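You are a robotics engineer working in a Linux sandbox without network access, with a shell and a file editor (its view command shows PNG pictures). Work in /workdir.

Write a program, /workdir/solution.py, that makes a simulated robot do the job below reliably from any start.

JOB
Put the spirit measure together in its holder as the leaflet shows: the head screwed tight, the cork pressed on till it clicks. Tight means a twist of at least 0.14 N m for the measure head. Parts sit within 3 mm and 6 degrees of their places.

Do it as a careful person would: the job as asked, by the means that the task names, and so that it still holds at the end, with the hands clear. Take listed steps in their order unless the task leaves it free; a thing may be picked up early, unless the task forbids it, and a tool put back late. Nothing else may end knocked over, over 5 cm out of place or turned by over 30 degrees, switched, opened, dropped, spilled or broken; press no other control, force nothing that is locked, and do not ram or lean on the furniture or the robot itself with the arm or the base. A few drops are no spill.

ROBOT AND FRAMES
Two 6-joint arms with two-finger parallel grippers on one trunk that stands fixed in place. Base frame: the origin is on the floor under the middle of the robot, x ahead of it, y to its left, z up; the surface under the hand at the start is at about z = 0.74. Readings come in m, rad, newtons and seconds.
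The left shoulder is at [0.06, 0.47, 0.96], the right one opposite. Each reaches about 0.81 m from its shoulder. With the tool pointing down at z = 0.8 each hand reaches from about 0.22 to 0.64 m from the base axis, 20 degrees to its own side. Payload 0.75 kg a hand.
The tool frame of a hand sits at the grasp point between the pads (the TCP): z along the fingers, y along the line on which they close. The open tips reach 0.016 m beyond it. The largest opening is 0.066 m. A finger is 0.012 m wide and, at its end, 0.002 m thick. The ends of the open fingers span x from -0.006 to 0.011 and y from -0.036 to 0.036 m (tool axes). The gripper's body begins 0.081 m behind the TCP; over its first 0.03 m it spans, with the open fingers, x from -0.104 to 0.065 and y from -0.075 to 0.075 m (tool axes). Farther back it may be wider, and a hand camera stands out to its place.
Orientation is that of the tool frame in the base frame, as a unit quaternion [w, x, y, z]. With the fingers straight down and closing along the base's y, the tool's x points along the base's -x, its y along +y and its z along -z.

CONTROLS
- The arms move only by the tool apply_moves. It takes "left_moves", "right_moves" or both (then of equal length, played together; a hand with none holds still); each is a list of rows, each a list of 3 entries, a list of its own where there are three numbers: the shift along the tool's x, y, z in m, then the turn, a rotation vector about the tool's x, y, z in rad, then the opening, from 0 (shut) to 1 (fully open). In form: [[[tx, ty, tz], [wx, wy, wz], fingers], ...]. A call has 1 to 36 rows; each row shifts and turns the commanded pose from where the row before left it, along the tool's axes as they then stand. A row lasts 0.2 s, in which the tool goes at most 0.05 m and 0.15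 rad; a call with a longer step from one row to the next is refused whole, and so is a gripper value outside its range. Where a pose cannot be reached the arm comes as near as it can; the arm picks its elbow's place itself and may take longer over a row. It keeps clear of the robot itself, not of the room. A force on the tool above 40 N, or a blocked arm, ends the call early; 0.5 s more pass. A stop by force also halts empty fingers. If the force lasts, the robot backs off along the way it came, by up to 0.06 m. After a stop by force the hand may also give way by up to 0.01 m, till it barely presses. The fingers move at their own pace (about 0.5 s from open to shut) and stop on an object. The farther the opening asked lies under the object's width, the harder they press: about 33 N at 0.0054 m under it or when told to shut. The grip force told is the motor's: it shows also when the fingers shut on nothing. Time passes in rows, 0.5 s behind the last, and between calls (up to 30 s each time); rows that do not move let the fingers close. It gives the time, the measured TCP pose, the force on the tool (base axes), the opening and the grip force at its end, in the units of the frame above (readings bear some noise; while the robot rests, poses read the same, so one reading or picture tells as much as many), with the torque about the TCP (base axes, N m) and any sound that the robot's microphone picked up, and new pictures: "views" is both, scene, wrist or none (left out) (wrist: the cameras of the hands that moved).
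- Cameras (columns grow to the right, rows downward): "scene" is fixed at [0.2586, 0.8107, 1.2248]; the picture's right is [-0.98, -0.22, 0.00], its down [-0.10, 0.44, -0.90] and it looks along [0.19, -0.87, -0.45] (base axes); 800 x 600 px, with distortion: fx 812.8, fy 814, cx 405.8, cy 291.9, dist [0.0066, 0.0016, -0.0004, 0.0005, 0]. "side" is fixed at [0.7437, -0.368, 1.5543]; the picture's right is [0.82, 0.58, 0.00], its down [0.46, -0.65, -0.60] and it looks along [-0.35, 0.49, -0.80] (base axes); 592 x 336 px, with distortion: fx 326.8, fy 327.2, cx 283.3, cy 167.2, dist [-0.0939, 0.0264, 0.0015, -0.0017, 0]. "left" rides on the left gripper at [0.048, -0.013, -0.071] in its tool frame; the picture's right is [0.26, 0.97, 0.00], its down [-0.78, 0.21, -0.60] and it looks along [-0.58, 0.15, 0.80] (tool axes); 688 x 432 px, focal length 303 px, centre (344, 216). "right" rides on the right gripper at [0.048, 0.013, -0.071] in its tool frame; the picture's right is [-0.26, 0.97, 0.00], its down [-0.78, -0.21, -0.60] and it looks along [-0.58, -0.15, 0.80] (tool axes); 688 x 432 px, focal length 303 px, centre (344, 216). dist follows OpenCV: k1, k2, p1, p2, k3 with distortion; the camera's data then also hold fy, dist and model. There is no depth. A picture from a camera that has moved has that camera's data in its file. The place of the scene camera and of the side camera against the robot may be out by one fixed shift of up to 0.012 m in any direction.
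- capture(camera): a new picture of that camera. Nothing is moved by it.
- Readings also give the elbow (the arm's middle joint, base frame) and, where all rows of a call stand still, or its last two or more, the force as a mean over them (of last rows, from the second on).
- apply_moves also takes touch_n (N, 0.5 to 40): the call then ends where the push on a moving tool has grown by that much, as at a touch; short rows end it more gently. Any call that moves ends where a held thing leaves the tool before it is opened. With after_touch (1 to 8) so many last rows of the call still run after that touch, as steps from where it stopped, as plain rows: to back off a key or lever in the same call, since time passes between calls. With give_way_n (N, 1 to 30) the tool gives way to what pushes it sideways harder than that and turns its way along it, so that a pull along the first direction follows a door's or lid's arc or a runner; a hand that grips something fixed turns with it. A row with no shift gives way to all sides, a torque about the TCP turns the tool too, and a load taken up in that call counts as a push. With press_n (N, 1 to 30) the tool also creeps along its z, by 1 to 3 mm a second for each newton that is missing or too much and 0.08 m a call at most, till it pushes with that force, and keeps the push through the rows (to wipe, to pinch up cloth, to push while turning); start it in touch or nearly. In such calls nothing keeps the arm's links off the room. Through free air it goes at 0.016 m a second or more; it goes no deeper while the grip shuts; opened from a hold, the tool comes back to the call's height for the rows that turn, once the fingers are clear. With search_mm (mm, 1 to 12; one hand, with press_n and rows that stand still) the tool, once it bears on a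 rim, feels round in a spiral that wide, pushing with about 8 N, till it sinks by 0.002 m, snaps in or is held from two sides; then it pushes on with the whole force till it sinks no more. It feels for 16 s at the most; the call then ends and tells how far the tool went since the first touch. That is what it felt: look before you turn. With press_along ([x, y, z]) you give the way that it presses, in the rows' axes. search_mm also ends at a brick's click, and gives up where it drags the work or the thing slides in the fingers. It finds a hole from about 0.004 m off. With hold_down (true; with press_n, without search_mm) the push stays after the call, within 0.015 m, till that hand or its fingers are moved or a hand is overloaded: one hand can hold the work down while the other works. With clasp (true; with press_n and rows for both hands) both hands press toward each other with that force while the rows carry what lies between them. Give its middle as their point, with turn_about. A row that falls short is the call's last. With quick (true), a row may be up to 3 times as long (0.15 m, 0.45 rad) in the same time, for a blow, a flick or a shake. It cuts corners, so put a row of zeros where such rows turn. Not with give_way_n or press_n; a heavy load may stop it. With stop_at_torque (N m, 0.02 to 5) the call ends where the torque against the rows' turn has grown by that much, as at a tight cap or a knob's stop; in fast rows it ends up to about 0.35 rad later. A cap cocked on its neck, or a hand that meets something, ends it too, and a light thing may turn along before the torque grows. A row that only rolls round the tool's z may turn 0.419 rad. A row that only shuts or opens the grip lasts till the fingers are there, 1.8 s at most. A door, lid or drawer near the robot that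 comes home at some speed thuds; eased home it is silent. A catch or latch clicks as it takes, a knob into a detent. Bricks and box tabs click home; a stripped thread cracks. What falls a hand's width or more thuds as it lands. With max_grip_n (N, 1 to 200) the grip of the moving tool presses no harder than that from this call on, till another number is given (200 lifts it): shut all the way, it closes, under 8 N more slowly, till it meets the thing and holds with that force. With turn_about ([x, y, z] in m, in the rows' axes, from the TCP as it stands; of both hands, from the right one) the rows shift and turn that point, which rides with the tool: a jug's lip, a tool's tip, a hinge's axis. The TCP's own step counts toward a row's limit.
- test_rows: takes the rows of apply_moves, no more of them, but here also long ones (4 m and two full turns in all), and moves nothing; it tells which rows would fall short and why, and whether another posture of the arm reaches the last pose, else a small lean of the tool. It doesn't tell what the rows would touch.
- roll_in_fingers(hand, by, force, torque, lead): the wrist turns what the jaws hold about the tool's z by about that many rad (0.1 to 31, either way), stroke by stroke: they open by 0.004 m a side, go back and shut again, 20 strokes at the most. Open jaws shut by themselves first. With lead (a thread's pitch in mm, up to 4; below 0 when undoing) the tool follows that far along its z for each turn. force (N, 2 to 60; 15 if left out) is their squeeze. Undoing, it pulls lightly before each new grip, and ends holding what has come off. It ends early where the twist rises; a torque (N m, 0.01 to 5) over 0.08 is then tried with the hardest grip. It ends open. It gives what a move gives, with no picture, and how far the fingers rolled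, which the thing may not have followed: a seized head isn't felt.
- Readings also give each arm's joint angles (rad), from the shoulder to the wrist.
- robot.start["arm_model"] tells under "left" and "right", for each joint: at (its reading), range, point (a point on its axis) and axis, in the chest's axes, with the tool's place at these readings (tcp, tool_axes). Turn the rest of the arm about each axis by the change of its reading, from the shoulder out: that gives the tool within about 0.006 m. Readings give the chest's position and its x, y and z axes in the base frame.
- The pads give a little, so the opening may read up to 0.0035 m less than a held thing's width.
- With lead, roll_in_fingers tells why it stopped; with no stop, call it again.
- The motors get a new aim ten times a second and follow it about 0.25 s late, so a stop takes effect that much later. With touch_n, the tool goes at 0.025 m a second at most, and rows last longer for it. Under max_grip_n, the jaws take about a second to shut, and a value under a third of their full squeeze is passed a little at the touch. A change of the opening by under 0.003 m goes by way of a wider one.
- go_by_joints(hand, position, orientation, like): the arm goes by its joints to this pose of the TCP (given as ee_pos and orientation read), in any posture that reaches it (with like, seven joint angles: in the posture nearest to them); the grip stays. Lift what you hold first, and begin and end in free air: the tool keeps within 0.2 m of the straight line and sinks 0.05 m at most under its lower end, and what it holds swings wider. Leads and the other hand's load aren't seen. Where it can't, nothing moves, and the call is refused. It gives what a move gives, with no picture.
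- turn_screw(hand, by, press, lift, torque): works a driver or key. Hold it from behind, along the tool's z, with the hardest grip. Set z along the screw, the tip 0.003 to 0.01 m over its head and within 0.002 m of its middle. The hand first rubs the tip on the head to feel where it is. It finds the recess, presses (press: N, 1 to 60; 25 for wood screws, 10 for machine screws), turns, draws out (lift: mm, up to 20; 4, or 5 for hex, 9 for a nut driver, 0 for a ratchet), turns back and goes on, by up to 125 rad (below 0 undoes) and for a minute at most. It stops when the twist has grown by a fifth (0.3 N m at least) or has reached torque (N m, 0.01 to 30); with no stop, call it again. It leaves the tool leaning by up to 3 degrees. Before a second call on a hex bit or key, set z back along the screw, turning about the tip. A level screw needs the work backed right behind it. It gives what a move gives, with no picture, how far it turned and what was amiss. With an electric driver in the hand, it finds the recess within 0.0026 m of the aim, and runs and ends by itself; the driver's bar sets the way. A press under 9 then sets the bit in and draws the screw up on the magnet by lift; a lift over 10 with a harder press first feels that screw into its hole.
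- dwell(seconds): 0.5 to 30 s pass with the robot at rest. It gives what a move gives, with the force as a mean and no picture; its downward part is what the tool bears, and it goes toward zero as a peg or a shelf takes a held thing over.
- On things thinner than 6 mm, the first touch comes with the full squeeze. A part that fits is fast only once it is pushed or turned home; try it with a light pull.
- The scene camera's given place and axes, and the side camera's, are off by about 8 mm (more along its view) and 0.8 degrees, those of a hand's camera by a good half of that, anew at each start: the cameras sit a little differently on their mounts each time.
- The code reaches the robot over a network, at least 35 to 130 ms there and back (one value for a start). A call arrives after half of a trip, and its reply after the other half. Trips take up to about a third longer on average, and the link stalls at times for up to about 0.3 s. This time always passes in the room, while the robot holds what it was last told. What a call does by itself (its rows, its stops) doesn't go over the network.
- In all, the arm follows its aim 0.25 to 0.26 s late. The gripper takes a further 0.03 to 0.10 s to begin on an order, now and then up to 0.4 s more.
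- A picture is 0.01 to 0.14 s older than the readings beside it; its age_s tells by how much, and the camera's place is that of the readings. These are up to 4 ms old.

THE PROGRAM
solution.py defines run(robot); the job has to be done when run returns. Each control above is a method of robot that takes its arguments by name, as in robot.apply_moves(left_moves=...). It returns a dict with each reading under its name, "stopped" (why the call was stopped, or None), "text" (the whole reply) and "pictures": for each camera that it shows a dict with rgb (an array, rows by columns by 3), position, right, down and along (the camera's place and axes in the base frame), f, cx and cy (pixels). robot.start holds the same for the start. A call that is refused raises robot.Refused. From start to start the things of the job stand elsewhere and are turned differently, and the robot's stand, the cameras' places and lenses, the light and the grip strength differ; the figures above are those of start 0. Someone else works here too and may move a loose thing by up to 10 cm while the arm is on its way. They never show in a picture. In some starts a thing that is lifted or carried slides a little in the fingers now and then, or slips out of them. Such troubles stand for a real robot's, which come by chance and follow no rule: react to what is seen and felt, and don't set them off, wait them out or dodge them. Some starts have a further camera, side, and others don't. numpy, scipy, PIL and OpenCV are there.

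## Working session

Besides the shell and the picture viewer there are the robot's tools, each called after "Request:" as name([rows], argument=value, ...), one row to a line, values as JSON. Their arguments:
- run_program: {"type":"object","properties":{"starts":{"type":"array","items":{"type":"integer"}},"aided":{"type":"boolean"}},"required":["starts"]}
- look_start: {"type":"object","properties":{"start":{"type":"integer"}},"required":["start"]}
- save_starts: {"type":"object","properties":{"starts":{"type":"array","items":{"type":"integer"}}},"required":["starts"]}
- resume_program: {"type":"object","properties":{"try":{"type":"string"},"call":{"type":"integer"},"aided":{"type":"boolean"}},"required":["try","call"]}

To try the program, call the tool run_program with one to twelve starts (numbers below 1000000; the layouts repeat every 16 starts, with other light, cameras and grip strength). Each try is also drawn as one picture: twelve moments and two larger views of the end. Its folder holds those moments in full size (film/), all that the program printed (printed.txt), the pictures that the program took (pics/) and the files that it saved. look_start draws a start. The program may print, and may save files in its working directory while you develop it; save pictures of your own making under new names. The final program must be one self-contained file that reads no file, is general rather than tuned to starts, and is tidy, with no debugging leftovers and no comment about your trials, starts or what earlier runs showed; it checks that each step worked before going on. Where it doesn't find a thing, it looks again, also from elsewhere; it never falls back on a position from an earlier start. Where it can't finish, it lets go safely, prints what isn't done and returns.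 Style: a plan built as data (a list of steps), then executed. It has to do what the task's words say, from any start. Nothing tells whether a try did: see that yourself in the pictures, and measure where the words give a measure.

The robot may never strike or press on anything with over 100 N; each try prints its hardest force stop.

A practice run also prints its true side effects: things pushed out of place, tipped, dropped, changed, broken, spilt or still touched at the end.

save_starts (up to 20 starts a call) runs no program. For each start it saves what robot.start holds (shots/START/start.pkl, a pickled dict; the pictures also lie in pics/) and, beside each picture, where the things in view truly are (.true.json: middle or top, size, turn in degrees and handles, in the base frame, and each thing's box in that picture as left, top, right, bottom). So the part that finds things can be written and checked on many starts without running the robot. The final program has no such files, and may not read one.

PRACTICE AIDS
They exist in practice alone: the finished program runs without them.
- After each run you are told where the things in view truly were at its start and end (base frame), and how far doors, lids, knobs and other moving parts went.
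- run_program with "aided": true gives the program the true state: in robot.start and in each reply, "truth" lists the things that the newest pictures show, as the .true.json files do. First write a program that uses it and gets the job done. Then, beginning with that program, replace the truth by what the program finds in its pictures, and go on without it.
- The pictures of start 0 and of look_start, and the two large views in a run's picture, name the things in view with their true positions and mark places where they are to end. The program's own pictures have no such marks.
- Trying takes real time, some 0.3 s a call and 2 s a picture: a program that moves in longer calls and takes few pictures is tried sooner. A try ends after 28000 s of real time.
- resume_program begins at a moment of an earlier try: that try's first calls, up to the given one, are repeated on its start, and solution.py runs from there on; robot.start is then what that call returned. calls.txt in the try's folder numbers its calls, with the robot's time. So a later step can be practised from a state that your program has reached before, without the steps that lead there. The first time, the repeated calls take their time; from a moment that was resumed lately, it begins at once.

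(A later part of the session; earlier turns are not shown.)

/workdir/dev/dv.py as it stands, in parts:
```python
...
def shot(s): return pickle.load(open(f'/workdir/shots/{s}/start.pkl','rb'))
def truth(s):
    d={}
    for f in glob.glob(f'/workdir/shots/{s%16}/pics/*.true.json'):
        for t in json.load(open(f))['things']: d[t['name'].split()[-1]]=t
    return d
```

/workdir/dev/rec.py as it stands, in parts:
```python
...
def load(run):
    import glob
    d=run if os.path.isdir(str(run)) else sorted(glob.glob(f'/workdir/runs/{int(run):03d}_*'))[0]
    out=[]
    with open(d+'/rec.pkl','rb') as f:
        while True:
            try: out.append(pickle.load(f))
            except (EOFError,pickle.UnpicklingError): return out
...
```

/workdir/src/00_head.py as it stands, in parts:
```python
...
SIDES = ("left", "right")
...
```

```bash
cd /workdir && cat dev/rec.py dev/mock.py dev/dv.py dev/exp1.py dev/t1.py dev/snaps.py
```

```text
"""dev only: record every call of a try, replay it offline"""
import pickle, copy, os, time, numpy as np, cv2
def check(kw):
    for k in ('left_moves','right_moves'):
        if k in kw:
            A=np.array([np.r_[r[0],r[1],r[2]] for r in kw[k]],float)
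            if not (np.isfinite(A).all() and 1<=len(A)<=36 and np.linalg.norm(A[:,:3],axis=1).max()<=.05 and np.linalg.norm(A[:,3:6],axis=1).max()<=.15 and A[:,6].min()>=0 and A[:,6].max()<=1): raise SystemExit(f'bad rows {A}')
class Recorder:
    def __init__(s, robot):
        s.robot=robot; s.Refused=robot.Refused; s.f=open('rec.pkl','wb'); s.n=0; s.start=robot.start; s.put('start',{},robot.start)
    def put(s,name,kw,r):
        if isinstance(r,dict):
            r=dict(r)
            if 'pictures' in r: r['pictures']={k:dict(p,rgb=cv2.imencode('.png',p['rgb'],[cv2.IMWRITE_PNG_COMPRESSION,1])[1]) for k,p in r['pictures'].items()}
        pickle.dump((name,kw,r),s.f); s.f.flush()
    def note(s,tag,**kw): s.put('note',kw,tag)
    def __getattr__(s,name):
        def call(**kw):
            s.n+=1; check(kw)
            if s.n>3000: raise SystemExit('too many calls')
            try: r=getattr(s.robot,name)(**kw)
            except s.Refused as e: s.put(name,kw,'REFUSED '+str(e)); raise
            s.put(name,kw,r); return r
        return call
def unpack(r):
    if isinstance(r,dict) and 'pictures' in r:
        r=dict(r); r['pictures']={k:dict(p,rgb=cv2.imdecode(p['rgb'],1)) for k,p in r['pictures'].items()}
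    return r
def load(run):
    import glob
    d=run if os.path.isdir(str(run)) else sorted(glob.glob(f'/workdir/runs/{int(run):03d}_*'))[0]
    out=[]
    with open(d+'/rec.pkl','rb') as f:
        while True:
            try: out.append(pickle.load(f))
            except (EOFError,pickle.UnpicklingError): return out
class End(BaseException): pass
class Replay:
    class Refused(Exception): pass
    def __init__(s,run,stop=None):
        s.log=[e for e in load(run) if e[0]!='note']; s.start=unpack(s.log[0][2]); s.n=0; s.stop=stop or len(s.log)
    def note(s,*a,**k): pass
    def __getattr__(s,name):
        def call(**kw):
            s.n+=1
            if s.n>=min(s.stop,len(s.log)): raise End('end of record')
            n,k,r=s.log[s.n]
            if n!=name or k.keys()!=kw.keys() or k.get('camera')!=kw.get('camera'): raise End(f'diverged at {s.n}: {n} {list(k)} / {name} {list(kw)}')
            if isinstance(r,str): raise s.Refused(r)
            return unpack(r)
        return call
"""dev only: kinematic stand-in for the robot"""
import pickle, numpy as np, lib
from lib import *
class Mock:
    class Refused(Exception): pass
    def __init__(s,start=0):
        s.start=pickle.load(open(f'/workdir/shots/{start}/start.pkl','rb')); s.t=0; s.A={k:Arm(s,k) for k in SIDES}; s.q={k:s.A[k].q.copy() for k in SIDES}; s.aim={k:s.A[k].aim.copy() for k in SIDES}; s.w={k:.066 for k in SIDES}; s.rows=0; s.calls=0
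    def reply(s,pics=()):
        r=dict(s.start,stopped=None,text='',time=round(s.t,1),pictures={k:s.start['pictures'][k] for k in pics}); s.calls+=1
        for k in SIDES:
            r[k+'_ee_pos']=np.round(forward(s.q[k])[:3,3]+s.A[k].shoulder,4); r[k+'_joint angles']=np.round(np.insert(s.q[k]*([-1,1,1,-1,1,-1] if k=='left' else 1),2,0),3); r[k+'_grip_width']=s.w[k]
        return r
    def apply_moves(s,**kw):
        for k in SIDES:
            for t,w,g in kw.get(k+'_moves',()):
                s.aim[k]=s.aim[k]@twist(np.r_[t,w]); c=backward(s.aim[k]); s.t+=.2; s.rows+=1
                if c[2]<.25 or c[4]<.1 or c[1]>1.22: print('MOCK limit',k,c)
                c=c-DROOP*.8; s.q[k]=np.clip(s.q[k],c-BACKLASH*1.25,c+BACKLASH*1.25); s.w[k]=g*.066
        s.t+=.6; return s.reply()
    def capture(s,camera): return s.reply([camera])
"""dev drawing helpers"""
from lib import *
from mont import mont
import pickle,json,glob,time
np.set_printoptions(precision=4,suppress=True,linewidth=200)
def show(pic,sights,size=320,pad=20,gamma=.7,text=None,whole=False):
    U=[s.trace(2.5).pixels for s in sights]; A=np.vstack(U+[np.zeros((0,2))]); h,w=pic.cover.shape
    if not len(A) or whole: A=np.array([[0,0],[w,h]])
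    lo=np.maximum(A.min(0)-pad,0).astype(int); hi=np.minimum(A.max(0)+pad,[w,h]).astype(int); zoom=size/max(hi-lo)
    im=cv2.resize((255*(pic.image[lo[1]:hi[1],lo[0]:hi[0]]/255)**gamma).astype(np.uint8),None,fx=zoom,fy=zoom,interpolation=cv2.INTER_CUBIC)
    for k,u in enumerate(U):
        for p in (u-lo+.5)*zoom-.5: cv2.circle(im,(int(p[0]*16),int(p[1]*16)),12,[(0,255,0),(255,0,255),(255,255,0),(0,255,255)][k%4],-1,cv2.LINE_AA,4)
    if text: cv2.putText(im,text,(22,12),0,.42,(255,255,255))
    return im
def shot(s): return pickle.load(open(f'/workdir/shots/{s}/start.pkl','rb'))
def truth(s):
    d={}
    for f in glob.glob(f'/workdir/shots/{s%16}/pics/*.true.json'):
        for t in json.load(open(f))['things']: d[t['name'].split()[-1]]=t
    return d
import sys,pickle; sys.path.insert(0,'/workdir/dev')
import rec
np.set_printoptions(precision=4,suppress=True,linewidth=200)
CAL=pickle.load(open('/workdir/dev/cal0.pkl','rb')); POS=pickle.load(open('/workdir/dev/pos0.pkl','rb')); MOUNT=pickle.load(open('/workdir/dev/mount0.pkl','rb'))
HOLD=pose(about_z(CAL['H'][2]),[CAL['H'][0],CAL['H'][1],.74])
class X:
    def __init__(s,robot):
        s.robot=rec.Recorder(robot); s.L,s.R=[Arm(s.robot,k) for k in SIDES]
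        for a in (s.L,s.R):
            y=CAL[a.side]; a.errors=np.r_[y[:6],y[18:24],np.zeros(6)]; a.mount=CAL['Mt'][a.side]@twist(y[6:12])
    def say(s,a,tag):
        r=a.reply; odd=[l for l in r['text'].split('\n') if not l.startswith(('left_','right_','chest','time','stops so','hardest','left joints','right joints'))]
        print(s.robot.n,tag,a.side,'t',r['time'],a.tool[:3,3],'w',a.width,r[a.side+'_grip_force'],'F',r[a.side+'_contact_force'],r[a.side+'_moment'],'lead',np.round((a.aim-a.reading)[:3,3]*1e3,1),r['stopped'],odd,flush=True)
    def go(s,a,T,**kw):
        q=a.joints_for(T)
        if leeway(q)<-0.1: print('LEEWAY',q)
        d,an=apart(T,a.tool); n=int(max(d/.03,an/.11,abs(q-a.q).max()/.11))+1
        if not a.follow([a.q+(q-a.q)*k/n for k in range(1,n+1)],**kw): s.say(a,'STOP')
    def up(s,a,z=0.93): a.slide(np.r_[a.tool[:2,3],z],step=.015)
    def snap(s,tag,cams=('left','right')):
        for c in cams:
            r=s.robot.capture(camera=c)
            if c in SIDES:
                a=s.L if c=='left' else s.R
                s.robot.note(tag,cam=c,pose=a.tool@a.camera_in_tool(),tools={b.side:b.tool for b in (s.L,s.R)},widths={b.side:b.width for b in (s.L,s.R)})
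    def watch(s,a,target,heading,tilt,dist,lift=.12):
        R=pointing(heading,tilt); C=a.camera_in_tool(); ray=C[:3,:3]@unit(np.array([0,-lift*2,1]))
        s.go(a,pose(R,target-R@(C[:3,3]+ray*dist)),jaws=OPENING)
    def home(s,a): sg=1 if a.side=='left' else -1; s.go(a,pose(pointing(-sg*.3,.2),[.33,sg*.36,1.0]))
    def pick(s,a,name,P,z,heading,tilt,deep,force=200,jaws=OPENING):
        R=pointing(heading,tilt); pt=np.array([3e-3,0,deep]); c=P[:3,3]+UP*z; T=pose(R,c-R@pt)
        s.go(a,shifted(T,UP*(0.93-T[2,3])),jaws=jaws); s.go(a,shifted(T,UP*.045)); a.settle(c+UP*.03,pt); a.slide(c,pt); ok=a.settle(c,pt); s.say(a,f'at {name} {ok}')
        s.snap('pre '+name,[a.side]); a.grip(0,force); s.say(a,'gripped'); s.snap('grip '+name,[a.side])
        return inverse(a.tool)@P
    def over(s,a,held,goal,heading,tilt):
        R=pointing(heading,tilt); T=pose(R,goal-R@held[:3,3]); s.go(a,shifted(T,UP*max(.03,0.93-T[2,3]))); s.go(a,shifted(T,UP*.012)); ok=a.settle(goal,held[:3,3]); s.say(a,f'over {ok}')
    def down(s,a,held,goal,steps,tag):
        for dz in steps:
            a.slide(goal+UP*dz*MM,held[:3,3],step=.002,free=False); s.say(a,f'{tag} {dz} miss {np.round((apply(a.tool,held[:3,3])-goal)*1e3,1)}')
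def run(robot):
    x=X(robot); L,R=x.L,x.R; H=HOLD[:3,3]; B=H+UP*.008
    x.go(L,pose(pointing(-.3,0),[.36,.1,.95])); tgt=np.array([.36,.1,1.0])
    for h,t,d in ((.4,1.1,.25),(1.1,.7,.25),(1.9,1.15,.25)): x.watch(R,tgt,h,t,d); x.snap('gripper',['right'])
    x.snap('gripper',['scene','side'])
    x.home(R); x.watch(R,H+UP*.04,.95,.6,.19)
    P=POS['body']; yaw=bearing(P[:3,0]); turn=wrap(bearing(HOLD[:3,1])-yaw,np.pi); print('turn',turn)
    held=x.pick(L,'body',P,.078,-.35,.45,.004); x.up(L); x.snap('held body',['left'])
    x.over(L,held,B+UP*.017,-.35+turn,.45); x.snap('over body'); x.down(L,held,B,(10,5,0,-2),'body'); x.snap('in body'); L.grip(OPENING); x.snap('free body'); x.up(L)
    x.watch(R,H+UP*.10,.95,.6,.17)
    held=x.pick(L,'spring',POS['spring'],.016,-.75,.5,.010); x.up(L); x.snap('held spring',['left'])
    x.over(L,held,B+UP*.098,-.75,.5); x.snap('over spring'); x.down(L,held,B+UP*.094,(0,-3,-6),'spring'); x.snap('in spring'); L.grip(.03); x.say(L,'open'); L.grip(OPENING); x.snap('free spring'); x.up(L)
    x.watch(L,H+UP*.10,-.75,.05,.10); x.snap('top spring',['left']); x.watch(L,H+UP*.11,-.75,.6,.17); x.up(R)
    held=x.pick(R,'plunger',POS['plunger'],.038,.5,.6,.008); x.up(R); x.snap('held plunger',['right'])
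    x.over(R,held,B+UP*.098,.92,.6); x.snap('over plunger'); x.down(R,held,B+UP*.094,(-5,-12,-18,-24),'plunger'); x.snap('in plunger'); R.grip(.03); x.say(R,'open'); R.grip(OPENING); x.snap('free plunger'); x.up(R)
    held=x.pick(R,'seal',POS['seal'],.0025,1.25,.58,.011,force=4); x.up(R); x.snap('held seal',['right'])
    x.over(R,held,B+UP*.100,.92,.58); x.snap('over seal'); x.down(R,held,B+UP*.094,(-3,-10,-20,-30),'seal'); x.snap('in seal'); R.grip(.056); x.say(R,'open'); R.grip(OPENING); x.snap('free seal'); x.up(R)
    x.watch(R,H+UP*.09,.95,.6,.19)
    held=x.pick(L,'chamber',POS['chamber'],.026,-.45,.5,.006,force=10); x.up(L,.95); x.snap('held chamber',['left'])
    x.over(L,held,B+UP*.100,-.75,.5); x.snap('over chamber'); x.down(L,held,B,(80,62),'chamber'); x.snap('over chamber2'); x.down(L,held,B,(56,52,48),'chamber'); x.snap('in chamber'); L.grip(OPENING); x.snap('free chamber'); x.up(L)
    held=x.pick(L,'head',POS['head'],.016,-.6,.3,.006,force=12); x.up(L,.95); x.snap('held head',['left'])
    x.over(L,held,B+UP*.105,-.75,.3); x.snap('over head'); x.down(L,held,B,(95,90,86,82,78),'head'); x.snap('in head'); L.grip(OPENING); x.snap('free head'); x.up(L)
    x.snap('end',['left','right','scene'])
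from dv import *
import mock
ims=[]
for s in range(16):
    m=mock.Mock(s)
    for side in SIDES:
        a=m.A[side]; pic=Picture(m.start['pictures'][side]); t0=time.time()
        def sights(x): return [Sight(pic,FINGER_EDGES[g],inverse(a.mount@twist(x))@pose(None,[0,g*a.width/2,0])) for g in (-1,1)]
        G=lattice(span(.009,.0007),span(.009,.0007),span(.009,.0015)); D=pic.directions(2.5)
        sc=sum(g.trace(10).match(G,D) for g in sights(np.zeros(6))); k=sc.argmax()
        x,I,t=fit(sights,[.005]*3+[.015]*3,[6,4,3,2,2],np.r_[-G[k],0,0,0])
        print(s,side,(x*1e3).round(1),'sd',(np.sqrt(np.diag(np.linalg.inv(I)))*1e3).round(2),round(share(t),2),'%.2fs'%(time.time()-t0))
        if s in (0,9): 
            pic.pose=a.tool@a.mount@twist(x); im=show(pic,sights(x),688,whole=True); pic.hide_behind(apply(a.tool,hand_hulls(side,a.width))); im[pic.cover<1,0]+=50; ims.append(im)
mont(ims,'../pics/a.png',2)
import rec,sys,cv2,numpy as np
from mont import mont
def snaps(run):
    L=rec.load(run); out=[]
    for i,(n,k,r) in enumerate(L):
        if n=='capture':
            nx=L[i+1] if i+1<len(L) and L[i+1][0]=='note' else ('',{},'')
            out.append((nx[2],k['camera'],rec.unpack(r),nx[1]))
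    return out
if __name__=='__main__':
    ims=[]
    for tag,c,r,k in snaps(sys.argv[1]):
        if any(w in tag for w in sys.argv[2].split(',')):
            im=(255*(r['pictures'][c]['rgb']/255)**.65).astype(np.uint8); cv2.putText(im,f'{tag} {c}',(20,15),0,.5,(255,255,0)); ims.append(im)
    mont(ims,'/workdir/pics/a.png',int(sys.argv[3]),float(sys.argv[4]))
```

View /workdir/start0/pics/000_scene.png

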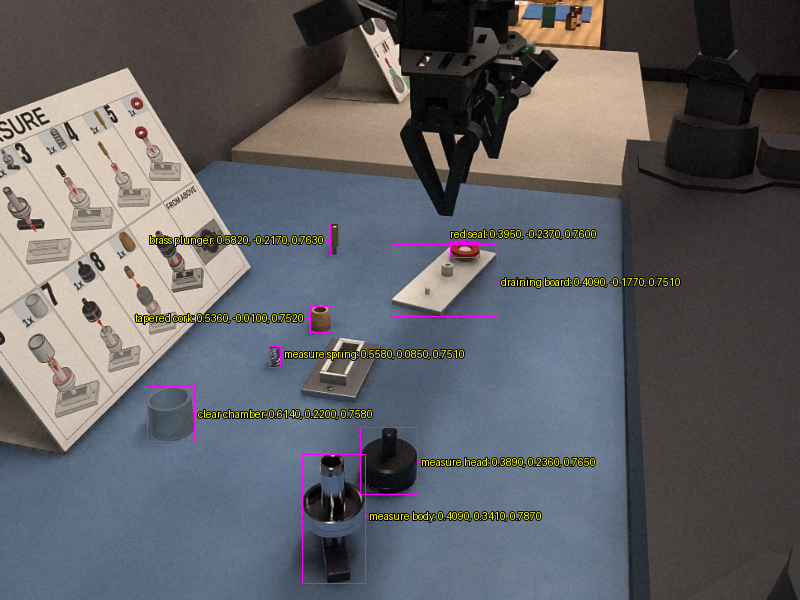

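```bash
cd /workdir && ls runs runs/010*/ && cat dev/mont.py && cat shots/0/pics/000_scene.true.json | head -60 && cat runs/010*/printed.txt | cut -c1-260
```

```text
runs:
002_start14
003_start0
004_start0
005_start0
006_start0
007_start0
008_start0
009_start0
010_start0

runs/010_start0/:
calls.txt
film
film.png
pics
printed.txt
rec.pkl
solution.py
import sys
from PIL import Image, ImageDraw
def mont(files, out, cols=2, scale=1.0, crop=None):
    ims=[Image.open(f).convert('RGB') if isinstance(f,str) else Image.fromarray(f) for f in files]
    if crop: ims=[im.crop(crop) for im in ims]
    ims=[im.resize((int(im.width*scale),int(im.height*scale)),Image.LANCZOS) for im in ims]
    w=max(i.width for i in ims); h=max(i.height for i in ims)
    W=Image.new('RGB',(w*cols,h*((len(ims)+cols-1)//cols)))
    for k,(im,f) in enumerate(zip(ims,files)):
        W.paste(im,((k%cols)*w,(k//cols)*h))
        ImageDraw.Draw(W).text(((k%cols)*w+3,(k//cols)*h+3),f.split('/')[-1] if isinstance(f,str) else str(k),fill=(255,255,0))
    W.save(out)
if __name__=='__main__':
    import argparse
    a=argparse.ArgumentParser(); a.add_argument('f',nargs='+'); a.add_argument('-o',default='/workdir/pics/a.png'); a.add_argument('-c',type=int,default=2); a.add_argument('-s',type=float,default=1); a.add_argument('-r',default=None)
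    a=a.parse_args(); mont(a.f,a.o,a.c,a.s,tuple(map(int,a.r.split(','))) if a.r else None)
{"time_s": 0.0, "things": [{"name": "measure body", "centre": [0.409, 0.341, 0.787], "size": [0.064, 0.049, 0.094], "yaw": -67.0, "tilt": 0, "foot_top_z": [0.74, 0.834], "box": [302, 454, 365, 583]}, {"name": "measure spring", "centre": [0.558, 0.085, 0.751], "size": [0.012, 0.011, 0.022], "yaw": 25.0, "tilt": 0, "foot_top_z": [0.74, 0.762], "box": [269, 346, 280, 367]}, {"name": "brass plunger", "centre": [0.582, -0.217, 0.763], "size": [0.012, 0.012, 0.046], "yaw": -53.0, "tilt": 0, "foot_top_z": [0.74, 0.786], "box": [330, 223, 339, 255]}, {"name": "red seal", "centre": [0.395, -0.237, 0.76], "size": [0.042, 0.042, 0.005], "yaw": -103.0, "tilt": 0, "foot_top_z": [0.758, 0.763], "box": [450, 242, 479, 257]}, {"name": "clear chamber", "centre": [0.614, 0.22, 0.758], "size": [0.042, 0.042, 0.036], "yaw": -66.0, "tilt": 0, "foot_top_z": [0.74, 0.776], "box": [147, 386, 194, 441]}, {"name": "measure head", "centre": [0.389, 0.236, 0.765], "size": [0.051, 0.051, 0.051], "yaw": 154.0, "tilt": 0, "foot_top_z": [0.74, 0.791], "box": [360, 427, 417, 494]}, {"name": "tapered cork", "centre": [0.536, -0.01, 0.752], "size": [0.025, 0.025, 0.024], "yaw": 179.0, "tilt": 0, "foot_top_z": [0.74, 0.764], "box": [310, 306, 331, 332]}, {"name": "draining board", "centre": [0.409, -0.177, 0.751], "size": [0.2, 0.07, 0.023], "yaw": -103.0, "tilt": 0, "foot_top_z": [0.74, 0.763], "box": [391, 244, 497, 316]}]}turn -0.4080709471283779
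30 at body False left t 45.4 [0.4134 0.3381 0.8216] w 0.0661 0.0 F [-4.2, 1.4, 1.3] [-0.01, -0.06, -0.01] lead [ 2.5  2.  -2.9] None []
32 gripped left t 47.1 [0.4146 0.3385 0.822 ] w 0.0171 32.4 F [-4.4, 2.6, 0.5] [-0.08, -0.15, 0.04] lead [ 1.3  1.6 -3.3] None []
45 over False left t 62.7 [0.4828 0.0764 0.8471] w 0.0171 32.6 F [-6.0, 5.8, 0.5] [0.1, 0.05, -0.01] lead [ 2.2 -0.5 -0.9] None []
48 body 10 miss [ 1.1 -0.2 10.7] left t 64.8 [0.4833 0.0779 0.8414] w 0.0171 33.0 F [2.0, -1.3, 2.4] [0.15, 0.14, 0.0] lead [-1.2  2.2 -5.7] None []
49 body 5 miss [ 1.3 -0.4  6.4] left t 66.2 [0.4837 0.0775 0.8371] w 0.0171 32.7 F [2.2, -1.7, 1.3] [0.12, 0.16, -0.02] lead [-1.9  0.4 -3.1] None []
50 body 0 miss [0.6 0.1 1.4] left t 67.8 [0.4828 0.0781 0.8321] w 0.0171 33.3 F [1.7, -1.3, 2.0] [0.14, 0.14, 0.01] lead [-2.1  0.7 -6.4] None []
51 body -2 miss [ 1.6 -0.7 -1.1] left t 69.0 [0.4842 0.077  0.8296] w 0.0171 33.2 F [-6.0, 5.1, 1.2] [-0.14, -0.12, 0.01] lead [-0.1 -1.1 -1.8] None []
76 at spring False left t 102.3 [0.5648 0.0809 0.7841] w 0.0655 0.0 F [17.3, -8.8, 24.5] [-0.07, 2.16, 0.29] lead [-27.2   9.7 -50.8] None []
78 gripped left t 104.1 [0.5524 0.066  0.7843] w 0.0 25.9 F [11.0, -16.1, 23.7] [0.83, 1.84, 0.65] lead [-14.9  24.5 -50.7] None []
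91 over False left t 119.5 [0.4744 0.0584 0.891 ] w 0.0 26.1 F [9.3, -5.0, 18.9] [-0.19, 2.16, 0.27] lead [-12.2   3.4 -29.2] None []
94 spring 0 miss [-1.4 -2.5  3.2] left t 121.2 [0.4756 0.0572 0.8902] w 0.0 25.7 F [0.0, 4.7, 15.0] [-0.77, 1.88, 0.1] lead [ -8.9   1.7 -26.7] None []
95 spring -3 miss [-0.2 -3.7  2.6] left t 122.8 [0.4765 0.0564 0.8897] w 0.0 25.8 F [8.4, -4.7, 19.9] [-0.17, 2.54, 0.15] lead [-11.9   5.  -31. ] None []
96 spring -6 miss [-0.5 -4.4  1.4] left t 124.7 [0.4762 0.0559 0.8886] w 0.0 25.6 F [9.3, -5.6, 22.9] [-0.37, 2.84, 0.08] lead [-12.2   5.9 -35.1] None []
99 open left t 126.5 [0.4756 0.0563 0.8879] w 0.03 0.1 F [7.3, -3.0, 19.8] [-0.52, 2.41, 0.25] lead [-11.6   5.6 -34.4] None []
104 STOP left t 130.5 [0.4768 0.0627 0.9116] w 0.0661 0.0 F [-2.3, 9.6, -1.0] [-0.57, 0.26, 0.0] lead [0. 0. 0.] None ['left hand out of reach, approached as far as the arm can: row 1 (row 1: the arm would meet the other arm; short by 0.01 m and 0.035 rad)']
123 at plunger False right t 154.4 [ 0.5808 -0.2207  0.7843] w 0.0661 0.1 F [-3.6, -1.3, -1.9] [0.09, -0.15, 0.0] lead [ 5.9 -1.9  9.2] None []
125 gripped right t 156.2 [ 0.5819 -0.2208  0.7858] w 0.0106 32.9 F [-2.8, -0.8, 0.3] [0.04, -0.16, -0.02] lead [ 4.8 -1.7  7.7] None []
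138 over False right t 176.5 [0.4869 0.0654 0.8781] w 0.0106 33.0 F [-4.8, -16.9, -0.9] [0.6, 0.03, 0.65] lead [-12.6  11.9   0.1] None []
141 plunger -5 miss [  9.3  -8.9 -11.7] right t 179.2 [0.4885 0.0675 0.8771] w 0.0106 33.1 F [-0.8, -19.4, 7.3] [0.62, 0.95, 1.1] lead [-23.7  17.5 -13.6] None []
142 plunger -12 miss [  9.1  -7.8 -12.6] right t 181.4 [0.4883 0.0682 0.8761] w 0.0106 32.9 F [7.7, -8.1, 7.8] [0.61, 1.03, 1.01] lead [-24.1  15.7 -13.2] None []
143 plunger -18 miss [ 10.8  -5.3 -14.8] right t 183.7 [0.4896 0.07   0.8739] w 0.0106 33.2 F [10.5, -4.5, 12.9] [0.57, 1.08, 1.05] lead [-26.   12.9 -21.8] None []
144 plunger -24 miss [  9.8  -5.1 -22.5] right t 186.1 [0.4888 0.0697 0.8662] w 0.0106 32.7 F [7.4, -6.9, 11.4] [0.61, 1.38, 0.94] lead [-26.   11.9 -25.5] None []
147 open right t 188.5 [0.4922 0.0672 0.8654] w 0.0297 0.1 F [-0.4, -3.2, 0.2] [0.29, 0.12, 0.25] lead [0. 0. 0.] None ["right hand out of reach, approached as far as the arm can: row 1 (row 1: the arm can't take that pose from this posture; short by 0.0 m and
170 at seal False right t 227.4 [ 0.3863 -0.223   0.77  ] w 0.0655 0.1 F [-0.9, 0.7, -1.0] [-0.14, -0.07, -0.14] lead [ 30.8 -17.6  30.8] None []
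172 gripped right t 232.5 [ 0.3888 -0.2227  0.7721] w 0.0207 2.0 F [0.5, 0.7, -0.2] [-0.17, -0.07, -0.07] lead [ 28.3 -18.   28.7] None []
LEEWAY [ 0.9542  1.151   0.2081 -0.056   1.2014  0.0808]
176 STOP right t 238.8 [0.4896 0.0789 0.9103] w 0.0 18.0 F [1.4, -5.9, 3.0] [0.28, 0.43, 0.5] lead [0. 0. 0.] None ['right hand out of reach, approached as far as the arm can: row 20 (row 20: the arm would meet the other arm; short by 0.006 m and 0.052 rad)']
LEEWAY [ 0.9521  1.12    0.4634 -0.0586  0.9773  0.0869]
177 STOP right t 239.6 [0.4896 0.0789 0.9102] w 0.0 18.2 F [1.7, -6.1, 1.9] [0.29, 0.27, 0.5] lead [0. 0. 0.] None ['right hand out of reach, approached as far as the arm can: row 1 (row 1: the arm would meet the other arm; short by 0.012 m and 0.035 rad)']
178 over False right t 240.7 [0.4913 0.0805 0.911 ] w 0.0 18.5 F [-2.0, -10.8, 3.1] [0.57, 0.23, 0.61] lead [0. 0. 0.] None ['right hand out of reach, approached as far as the arm can: row 2 (row 2: the arm would meet the other arm; short by 0.005 m and 0.0 ra
181 seal -3 miss [ 12.  -14.5  58.1] right t 242.3 [0.4916 0.0815 0.9113] w 0.0 18.2 F [0.3, -11.8, 4.9] [0.63, 0.5, 0.81] lead [0. 0. 0.] None ['right hand out of reach, approached as far as the arm can: row 3 (row 3: joint 2 at its end (1 is at the shoulder)
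182 seal -10 miss [ 12.9 -14.5  41.4] right t 244.1 [0.4927 0.0817 0.8944] w 0.0 18.3 F [1.9, -10.0, 0.7] [0.46, 0.15, 0.59] lead [0. 0. 0.] None ['right hand out of reach, approached as far as the arm can: row 5 (row 5: joint 2 at its end (1 is at the shoulde
183 seal -20 miss [ 13.  -14.4  43.5] right t 245.2 [0.4927 0.0817 0.8965] w 0.0 18.1 F [2.8, -8.7, 1.7] [0.5, 0.26, 0.62] lead [0. 0. 0.] None ['right hand out of reach, approached as far as the arm can: row 1 (row 1: joint 2 at its end (1 is at the shoulder)
184 seal -30 miss [ 13.7 -13.   41.7] right t 246.4 [0.4934 0.0831 0.8948] w 0.0 18.3 F [3.7, -9.9, 5.0] [0.64, 0.59, 0.89] lead [0. 0. 0.] None ['right hand out of reach, approached as far as the arm can: row 2 (row 2: joint 2 at its end (1 is at the shoulder
187 open right t 249.5 [0.4961 0.0804 0.8873] w 0.0563 0.0 F [0.4, 0.8, 0.4] [-0.11, 0.1, -0.01] lead [-2.9  2.7  7.4] None []
211 at chamber False left t 278.4 [0.6188 0.2168 0.7722] w 0.0661 0.0 F [3.9, -2.5, 0.1] [0.07, 0.18, 0.02] lead [ 1.6 13.   4.5] None []
213 gripped left t 281.6 [0.6192 0.2167 0.7718] w 0.0403 8.6 F [-0.8, 0.7, 1.3] [0.05, 0.03, 0.01] lead [ 1.2 13.1  4.9] None []
226 over False left t 297.4 [0.4841 0.0765 0.882 ] w 0.0403 8.8 F [-5.2, 5.5, -1.1] [-0.09, -0.05, -0.02] lead [7.1 7.5 5. ] None []
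229 chamber 80 miss [ 0.1  0.1 79.3] left t 300.6 [0.4835 0.0769 0.8615] w 0.0403 8.9 F [2.6, 0.1, 2.5] [0.1, 0.18, 0.02] lead [ 4.3  9.7 -1.8] None []
230 chamber 62 miss [-0.3  0.2 62.5] left t 303.2 [0.4831 0.077  0.8448] w 0.0403 8.6 F [0.9, -1.4, 2.8] [0.14, 0.14, 0.05] lead [ 4.6  9.7 -3. ] None []
233 chamber 56 miss [ 0.1 -0.3 56.2] left t 305.2 [0.4835 0.0765 0.8385] w 0.0403 8.6 F [2.0, -1.1, 2.0] [0.16, 0.16, 0.01] lead [ 5.5 11.6 -2.7] None []
234 chamber 52 miss [ 0.6  0.8 52.2] left t 306.6 [0.484  0.0776 0.8344] w 0.0403 8.9 F [0.5, -0.4, 2.2] [0.1, 0.13, 0.01] lead [ 5.2 10.8 -2.6] None []
235 chamber 48 miss [ 0.3  1.1 47.9] left t 308.1 [0.4838 0.0778 0.8301] w 0.0403 8.3 F [0.2, 0.4, 1.7] [0.14, 0.16, 0.03] lead [ 3.9  8.9 -2.3] None []
258 at head False left t 333.2 [0.3932 0.2331 0.7629] w 0.0661 0.1 F [-2.8, 1.2, 0.7] [0.13, 0.13, 0.0] lead [5.1 5.5 3. ] None []
260 gripped left t 336.1 [0.3957 0.2339 0.7638] w 0.0498 10.2 F [-1.2, 1.4, 0.1] [0.02, -0.02, 0.03] lead [2.7 4.7 2.1] None []
269 over True left t 348.1 [0.4853 0.0774 0.8772] w 0.0498 10.0 F [-6.9, 6.6, -1.3] [-0.13, -0.14, -0.01] lead [5.6 6.4 1.9] None []
272 head 95 miss [ 0.1 -0.2 94.3] left t 350.3 [0.4852 0.0771 0.8668] w 0.0498 9.9 F [0.4, 0.4, 1.0] [0.09, 0.17, 0.03] lead [ 3.7  8.5 -1.4] None []
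273 head 90 miss [ 0.4 -0.9 90.4] left t 351.7 [0.4854 0.0765 0.863 ] w 0.0498 10.3 F [2.1, -1.8, 1.8] [0.13, 0.19, 0.01] lead [ 4.4 10.3 -2.5] None []
274 head 86 miss [ 0.1 -0.6 85.9] left t 353.1 [0.4852 0.0766 0.8584] w 0.0498 9.5 F [2.1, -1.3, 1.5] [0.12, 0.2, 0.02] lead [ 4.6 10.1 -1.9] None []
275 head 82 miss [ 0.7 -1.1 83.7] left t 354.4 [0.4856 0.0763 0.8562] w 0.0498 9.8 F [1.0, -2.0, 3.1] [0.17, 0.15, 0.01] lead [ 4.1 10.5 -3.7] None []
276 head 78 miss [ 2.1 -1.8 83.6] left t 355.8 [0.487  0.0757 0.8562] w 0.0498 9.7 F [1.1, 0.3, 9.0] [0.09, 0.29, -0.03] lead [ 2.9 11.1 -7.5] None []
```

```bash
cd /workdir/dev && python snaps.py 10 "pre seal,grip seal,held seal,over head,in head,free head,held chamber,over chamber2" 3 0.75 && tail -5 ../runs/010*/calls.txt | cut -c1-300; python - <<'E'
import sys; sys.path.insert(0,'/workdir/dev')
from dv import *
for s in range(16):
    t=truth(s)
    print(s,' '.join(f"{k}({v['centre'][0]:.2f},{v['centre'][1]:.2f}"+(f",{v['yaw']:.0f}" if k in('body','board') else '')+')' for k,v in sorted(t.items())))
E
```

```text
281 358.2 s capture
282 360.3 s apply_moves
283 360.4 s capture
284 360.6 s capture
285 360.7 s capture
0 board(0.41,-0.18,-103) body(0.41,0.34,-67) chamber(0.61,0.22) cork(0.54,-0.01) head(0.39,0.24) plunger(0.58,-0.22) seal(0.40,-0.24) spring(0.56,0.09)
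1 board(0.38,-0.13,-111) body(0.56,0.28,50) chamber(0.46,0.10) cork(0.54,-0.16) head(0.46,0.28) plunger(0.49,-0.08) seal(0.36,-0.18) spring(0.61,-0.04)
2 board(0.50,-0.32,-102) body(0.57,0.02,73) chamber(0.44,0.10) cork(0.38,0.04) head(0.52,0.16) plunger(0.53,-0.16) seal(0.49,-0.38) spring(0.50,-0.11)
3 board(0.62,-0.20,-86) body(0.43,0.11,-108) chamber(0.48,0.42) cork(0.42,-0.07) head(0.64,0.36) plunger(0.44,-0.17) seal(0.62,-0.27) spring(0.54,-0.07)
4 board(0.51,-0.29,-92) body(0.55,-0.07,-38) chamber(0.49,0.11) cork(0.41,-0.20) head(0.34,0.03) leaflet(0.71,-0.19) plunger(0.35,-0.21) seal(0.51,-0.35) spring(0.51,0.06)
5 board(0.51,-0.28,-90) body(0.45,0.07,-54) chamber(0.56,0.21) cork(0.37,-0.13) head(0.55,-0.10) plunger(0.36,-0.03) seal(0.51,-0.34) spring(0.57,0.01)
6 board(0.38,-0.16,-89) body(0.45,0.25,-38) chamber(0.30,0.13) cork(0.53,-0.23) head(0.41,0.08) plunger(0.47,-0.16) seal(0.38,-0.23) spring(0.55,-0.14)
7 board(0.46,-0.11,-99) body(0.59,0.24,-169) chamber(0.36,0.14) cork(0.58,-0.18) head(0.66,0.35) plunger(0.50,-0.27) seal(0.45,-0.17) spring(0.61,0.09)
8 board(0.35,-0.15,-72) body(0.36,0.14,-117) chamber(0.34,0.29) cork(0.55,-0.19) head(0.46,0.41) leaflet(0.73,0.10) plunger(0.59,0.02) seal(0.37,-0.21) spring(0.35,0.07)
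9 body(0.37,0.14,24) chamber(0.32,0.31) cork(0.55,-0.11) glass(0.53,-0.97) head(0.52,0.36) plunger(0.54,-0.05) seal(0.39,-0.26) spring(0.37,-0.18)
10 board(0.54,-0.19,-74) body(0.41,-0.15,80) chamber(0.39,0.34) cork(0.42,-0.21) head(0.41,0.15) plunger(0.35,-0.15) seal(0.56,-0.25) spring(0.50,-0.06)
11 board(0.39,-0.20,-80) body(0.52,0.23,-46) chamber(0.32,0.08) cork(0.55,0.14) head(0.56,0.33) plunger(0.40,-0.02) seal(0.41,-0.26) spring(0.52,-0.16)
12 board(0.47,-0.29,-87) body(0.39,0.11,-124) chamber(0.51,0.25) cork(0.53,0.04) head(0.60,0.23) plunger(0.50,-0.23) seal(0.48,-0.35) spring(0.51,-0.16)
13 board(0.42,-0.19,-102) body(0.56,0.20,-79) chamber(0.42,0.20) cork(0.38,0.10) head(0.45,0.29) leaflet(0.78,0.14) plunger(0.62,-0.30) seal(0.41,-0.25) spring(0.66,-0.13)
14 board(0.55,-0.33,-102) body(0.57,-0.02,-153) chamber(0.44,0.14) cork(0.62,-0.14) head(0.68,0.15) leaflet(0.77,-0.12) plunger(0.48,-0.12) seal(0.53,-0.39) spring(0.54,-0.11)
15 board(0.57,-0.20,-73) body(0.39,0.09,85) chamber(0.41,0.18) cork(0.51,-0.37) head(0.50,0.11) plunger(0.42,-0.01) seal(0.59,-0.26) spring(0.39,-0.12)
```

View /workdir/pics/a.png

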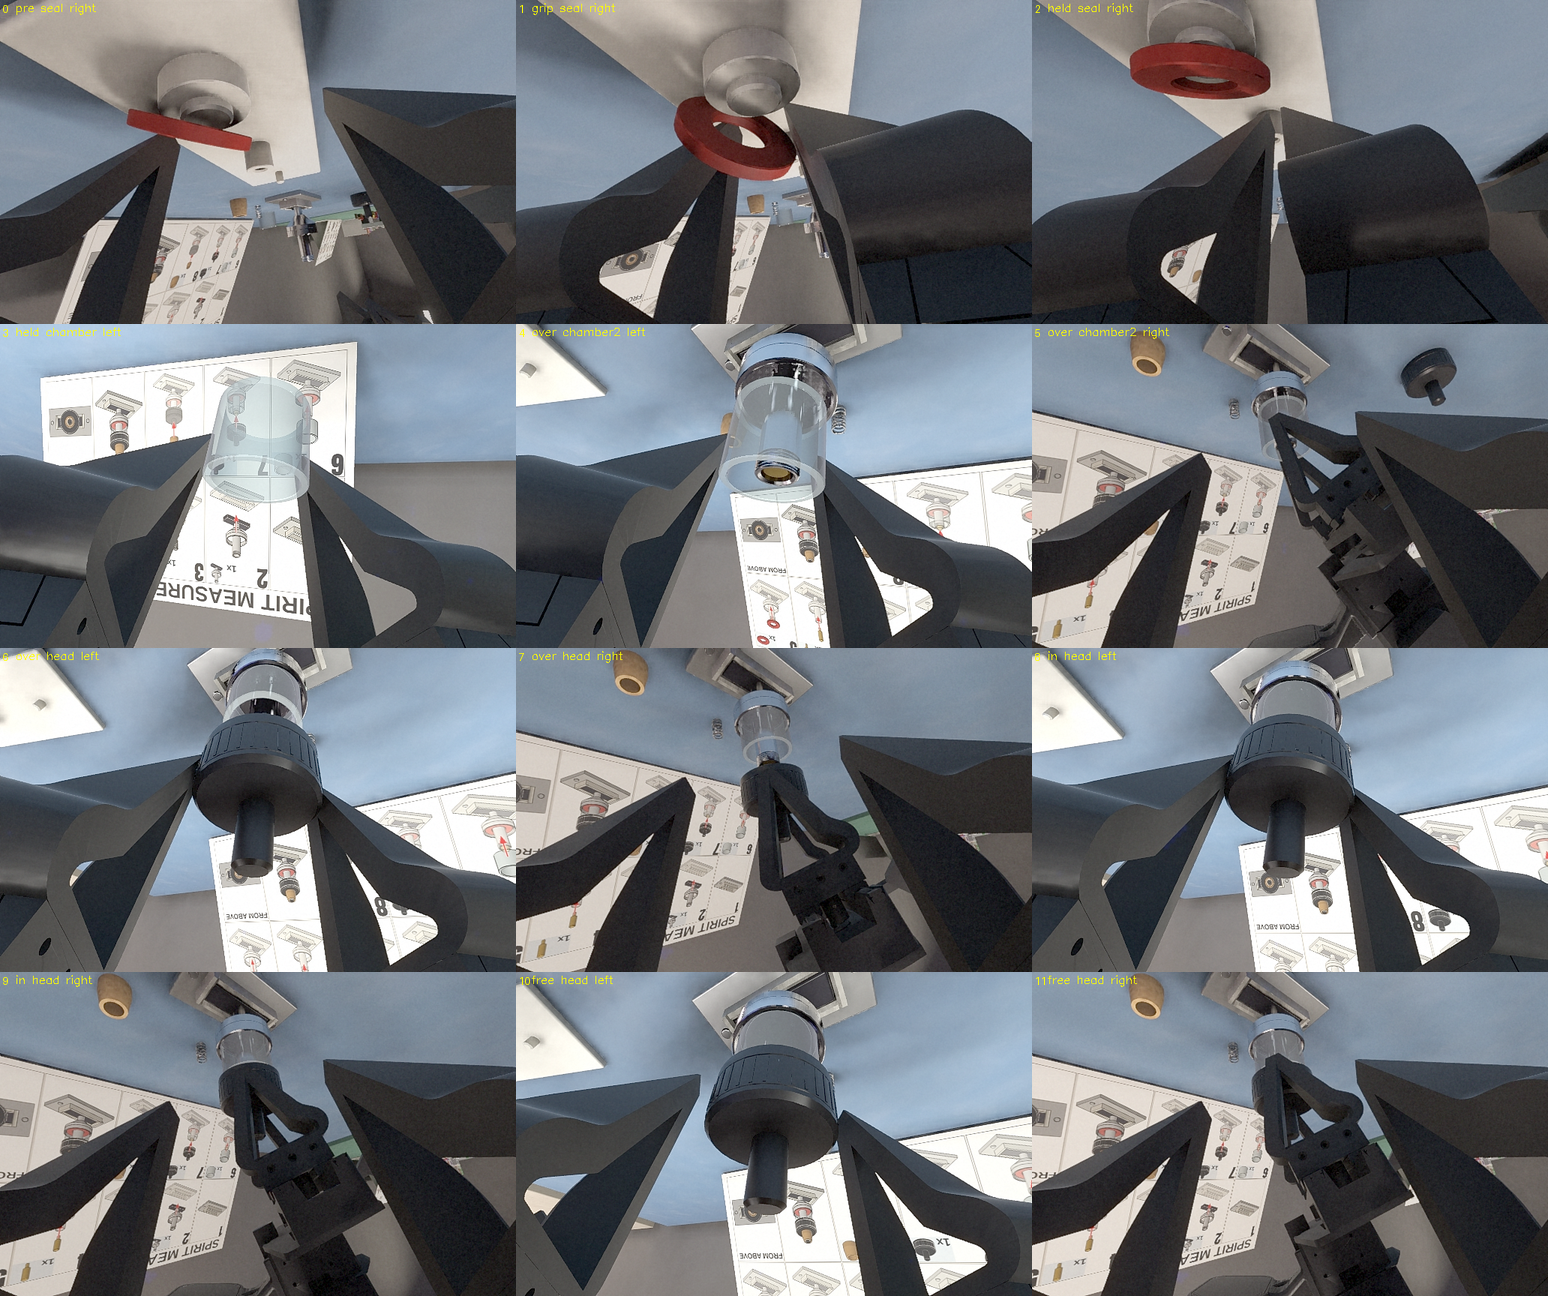

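```bash
cd /workdir/dev && python - <<'E'
from dv import *
C=pickle.load(open('cal0.pkl','rb'))
for s in SIDES: print(s,C[s].reshape(-1,6))
print(C['H'])
for s in range(16):
    st=shot(s); print(s,list(st['pictures']),np.round(st['left_ee_pos'],2),np.round(st['right_ee_pos'],2),np.round(st['chest position'],3),np.round(st['arm_model']['left']['point'][1],3),np.round(st['pictures']['scene']['position'],2), np.round(st['chest axes'][0],3))
for s in (4,8,13,14): print(truth(s)['leaflet'])
print(truth(9).keys())
E
python mont.py $(for s in 1 2 3 4 7 8 9 13 14; do echo ../shots/$s/pics/000_scene.png; done) -c 3 -s 0.6
```

```text
left [[ 0.0024 -0.0005 -0.0062 -0.0253 -0.0309 -0.0133]
 [ 0.0008 -0.001  -0.0065 -0.0052  0.0019  0.001 ]
 [ 0.     -0.      0.      0.     -0.      0.    ]
 [-0.0001  0.0022  0.0052 -0.0025  0.0176  0.0004]
 [ 0.      0.      0.      0.      0.     -0.    ]]
right [[-0.0106 -0.0049 -0.0122  0.0234  0.002  -0.063 ]
 [ 0.0033  0.0031  0.0011 -0.0023  0.0084  0.0027]
 [ 0.      0.      0.     -0.      0.     -0.    ]
 [ 0.0001 -0.0022  0.0082 -0.0001  0.0274 -0.0017]
 [ 0.      0.      0.      0.      0.      0.    ]]
[ 0.4821  0.0779 -0.0019]
0 ['scene', 'right', 'left', 'side'] [0.35 0.23 1.03] [ 0.35 -0.05  0.98] [0.   0.   0.96] [0.06 0.47 0.  ] [0.26 0.81 1.22] [1. 0. 0.]
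1 ['scene', 'right', 'left', 'side'] [0.32 0.16 1.05] [ 0.33 -0.13  0.99] [ 0.   -0.    0.96] [0.06 0.47 0.  ] [ 0.4  -0.71  1.19] [1. 0. 0.]
2 ['scene', 'right', 'left', 'side'] [0.27 0.12 1.07] [ 0.33 -0.13  1.  ] [-0.   -0.    0.96] [0.06 0.47 0.  ] [0.2  0.61 1.22] [1. 0. 0.]
3 ['scene', 'right', 'left', 'side'] [0.35 0.23 1.08] [ 0.34 -0.1   1.01] [-0.   -0.    0.96] [0.06 0.47 0.  ] [0.29 0.94 1.09] [1. 0. 0.]
4 ['scene', 'right', 'left', 'side'] [0.28 0.09 1.07] [ 0.43 -0.36  1.03] [-0.    0.    0.96] [0.06 0.47 0.  ] [-0.13  0.46  1.16] [1. 0. 0.]
5 ['scene', 'right', 'left', 'side'] [0.26 0.12 1.08] [ 0.34 -0.1   1.  ] [ 0.   -0.    0.96] [0.06 0.47 0.  ] [0.25 0.74 1.17] [1. 0. 0.]
6 ['scene', 'right', 'left', 'side'] [0.34 0.11 0.99] [ 0.33 -0.12  1.02] [0.   0.   0.96] [0.06 0.47 0.  ] [ 0.4  -0.74  1.21] [1. 0. 0.]
7 ['scene', 'right', 'left', 'side'] [0.32 0.72 0.98] [ 0.32 -0.15  1.03] [ 0.   -0.    0.96] [0.06 0.47 0.  ] [-0.24 -0.42  1.22] [1. 0. 0.]
8 ['scene', 'right', 'left', 'side'] [0.39 0.21 1.03] [ 0.33 -0.12  0.98] [0.   0.   0.96] [0.06 0.47 0.  ] [ 0.14 -0.99  1.28] [1. 0. 0.]
9 ['scene', 'right', 'left', 'side'] [0.37 0.27 0.98] [ 0.36 -0.68  1.06] [ 0.   -0.    0.96] [0.06 0.47 0.  ] [-0.05 -0.95  1.32] [1. 0. 0.]
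10 ['scene', 'right', 'left', 'side'] [0.34 0.09 1.03] [ 0.35 -0.22  1.  ] [ 0.   -0.    0.96] [0.06 0.47 0.  ] [0.21 0.84 1.13] [1. 0. 0.]
11 ['scene', 'right', 'left', 'side'] [0.34 0.25 1.09] [ 0.29 -0.05  1.05] [-0.   -0.    0.96] [0.06 0.47 0.  ] [ 0.24 -0.8   1.05] [1. 0. 0.]
12 ['scene', 'right', 'left', 'side'] [0.39 0.15 0.98] [ 0.33 -0.13  1.06] [-0.    0.    0.96] [0.06 0.47 0.  ] [0.29 0.74 1.12] [1. 0. 0.]
13 ['scene', 'right', 'left', 'side'] [0.47 0.31 0.99] [ 0.28 -0.08  1.08] [-0.    0.    0.96] [0.06 0.47 0.  ] [0.03 0.75 1.12] [1. 0. 0.]
14 ['scene', 'right', 'left', 'side'] [0.39 0.16 0.98] [ 0.37 -0.19  1.  ] [-0.   -0.    0.96] [0.06 0.47 0.  ] [ 0.06 -0.77  1.2 ] [1. 0. 0.]
15 ['scene', 'right', 'left', 'side'] [0.28 0.08 1.08] [ 0.31 -0.17  1.04] [0.   0.   0.96] [0.06 0.47 0.  ] [0.45 0.7  1.23] [1. 0. 0.]
{'name': 'leaflet', 'centre': [0.706, -0.194, 0.873], 'size': [0.42, 0.193, 0.265], 'yaw': -89.0, 'tilt': 0, 'foot_top_z': [0.74, 1.005], 'box': [0, 220, 235, 432]}
{'name': 'leaflet', 'centre': [0.732, 0.098, 0.873], 'size': [0.42, 0.193, 0.265], 'yaw': -83.0, 'tilt': 0, 'foot_top_z': [0.74, 1.005], 'box': [22, 214, 363, 432]}
{'name': 'leaflet', 'centre': [0.776, 0.136, 0.873], 'size': [0.42, 0.193, 0.265], 'yaw': -100.0, 'tilt': 0, 'foot_top_z': [0.74, 1.005], 'box': [16, 215, 340, 432]}
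{'name': 'leaflet', 'centre': [0.77, -0.124, 0.873], 'size': [0.42, 0.193, 0.265], 'yaw': -83.0, 'tilt': 0, 'foot_top_z': [0.74, 1.005], 'box': [0, 235, 241, 432]}
dict_keys(['body', 'spring', 'plunger', 'seal', 'chamber', 'head', 'cork', 'glass'])
```

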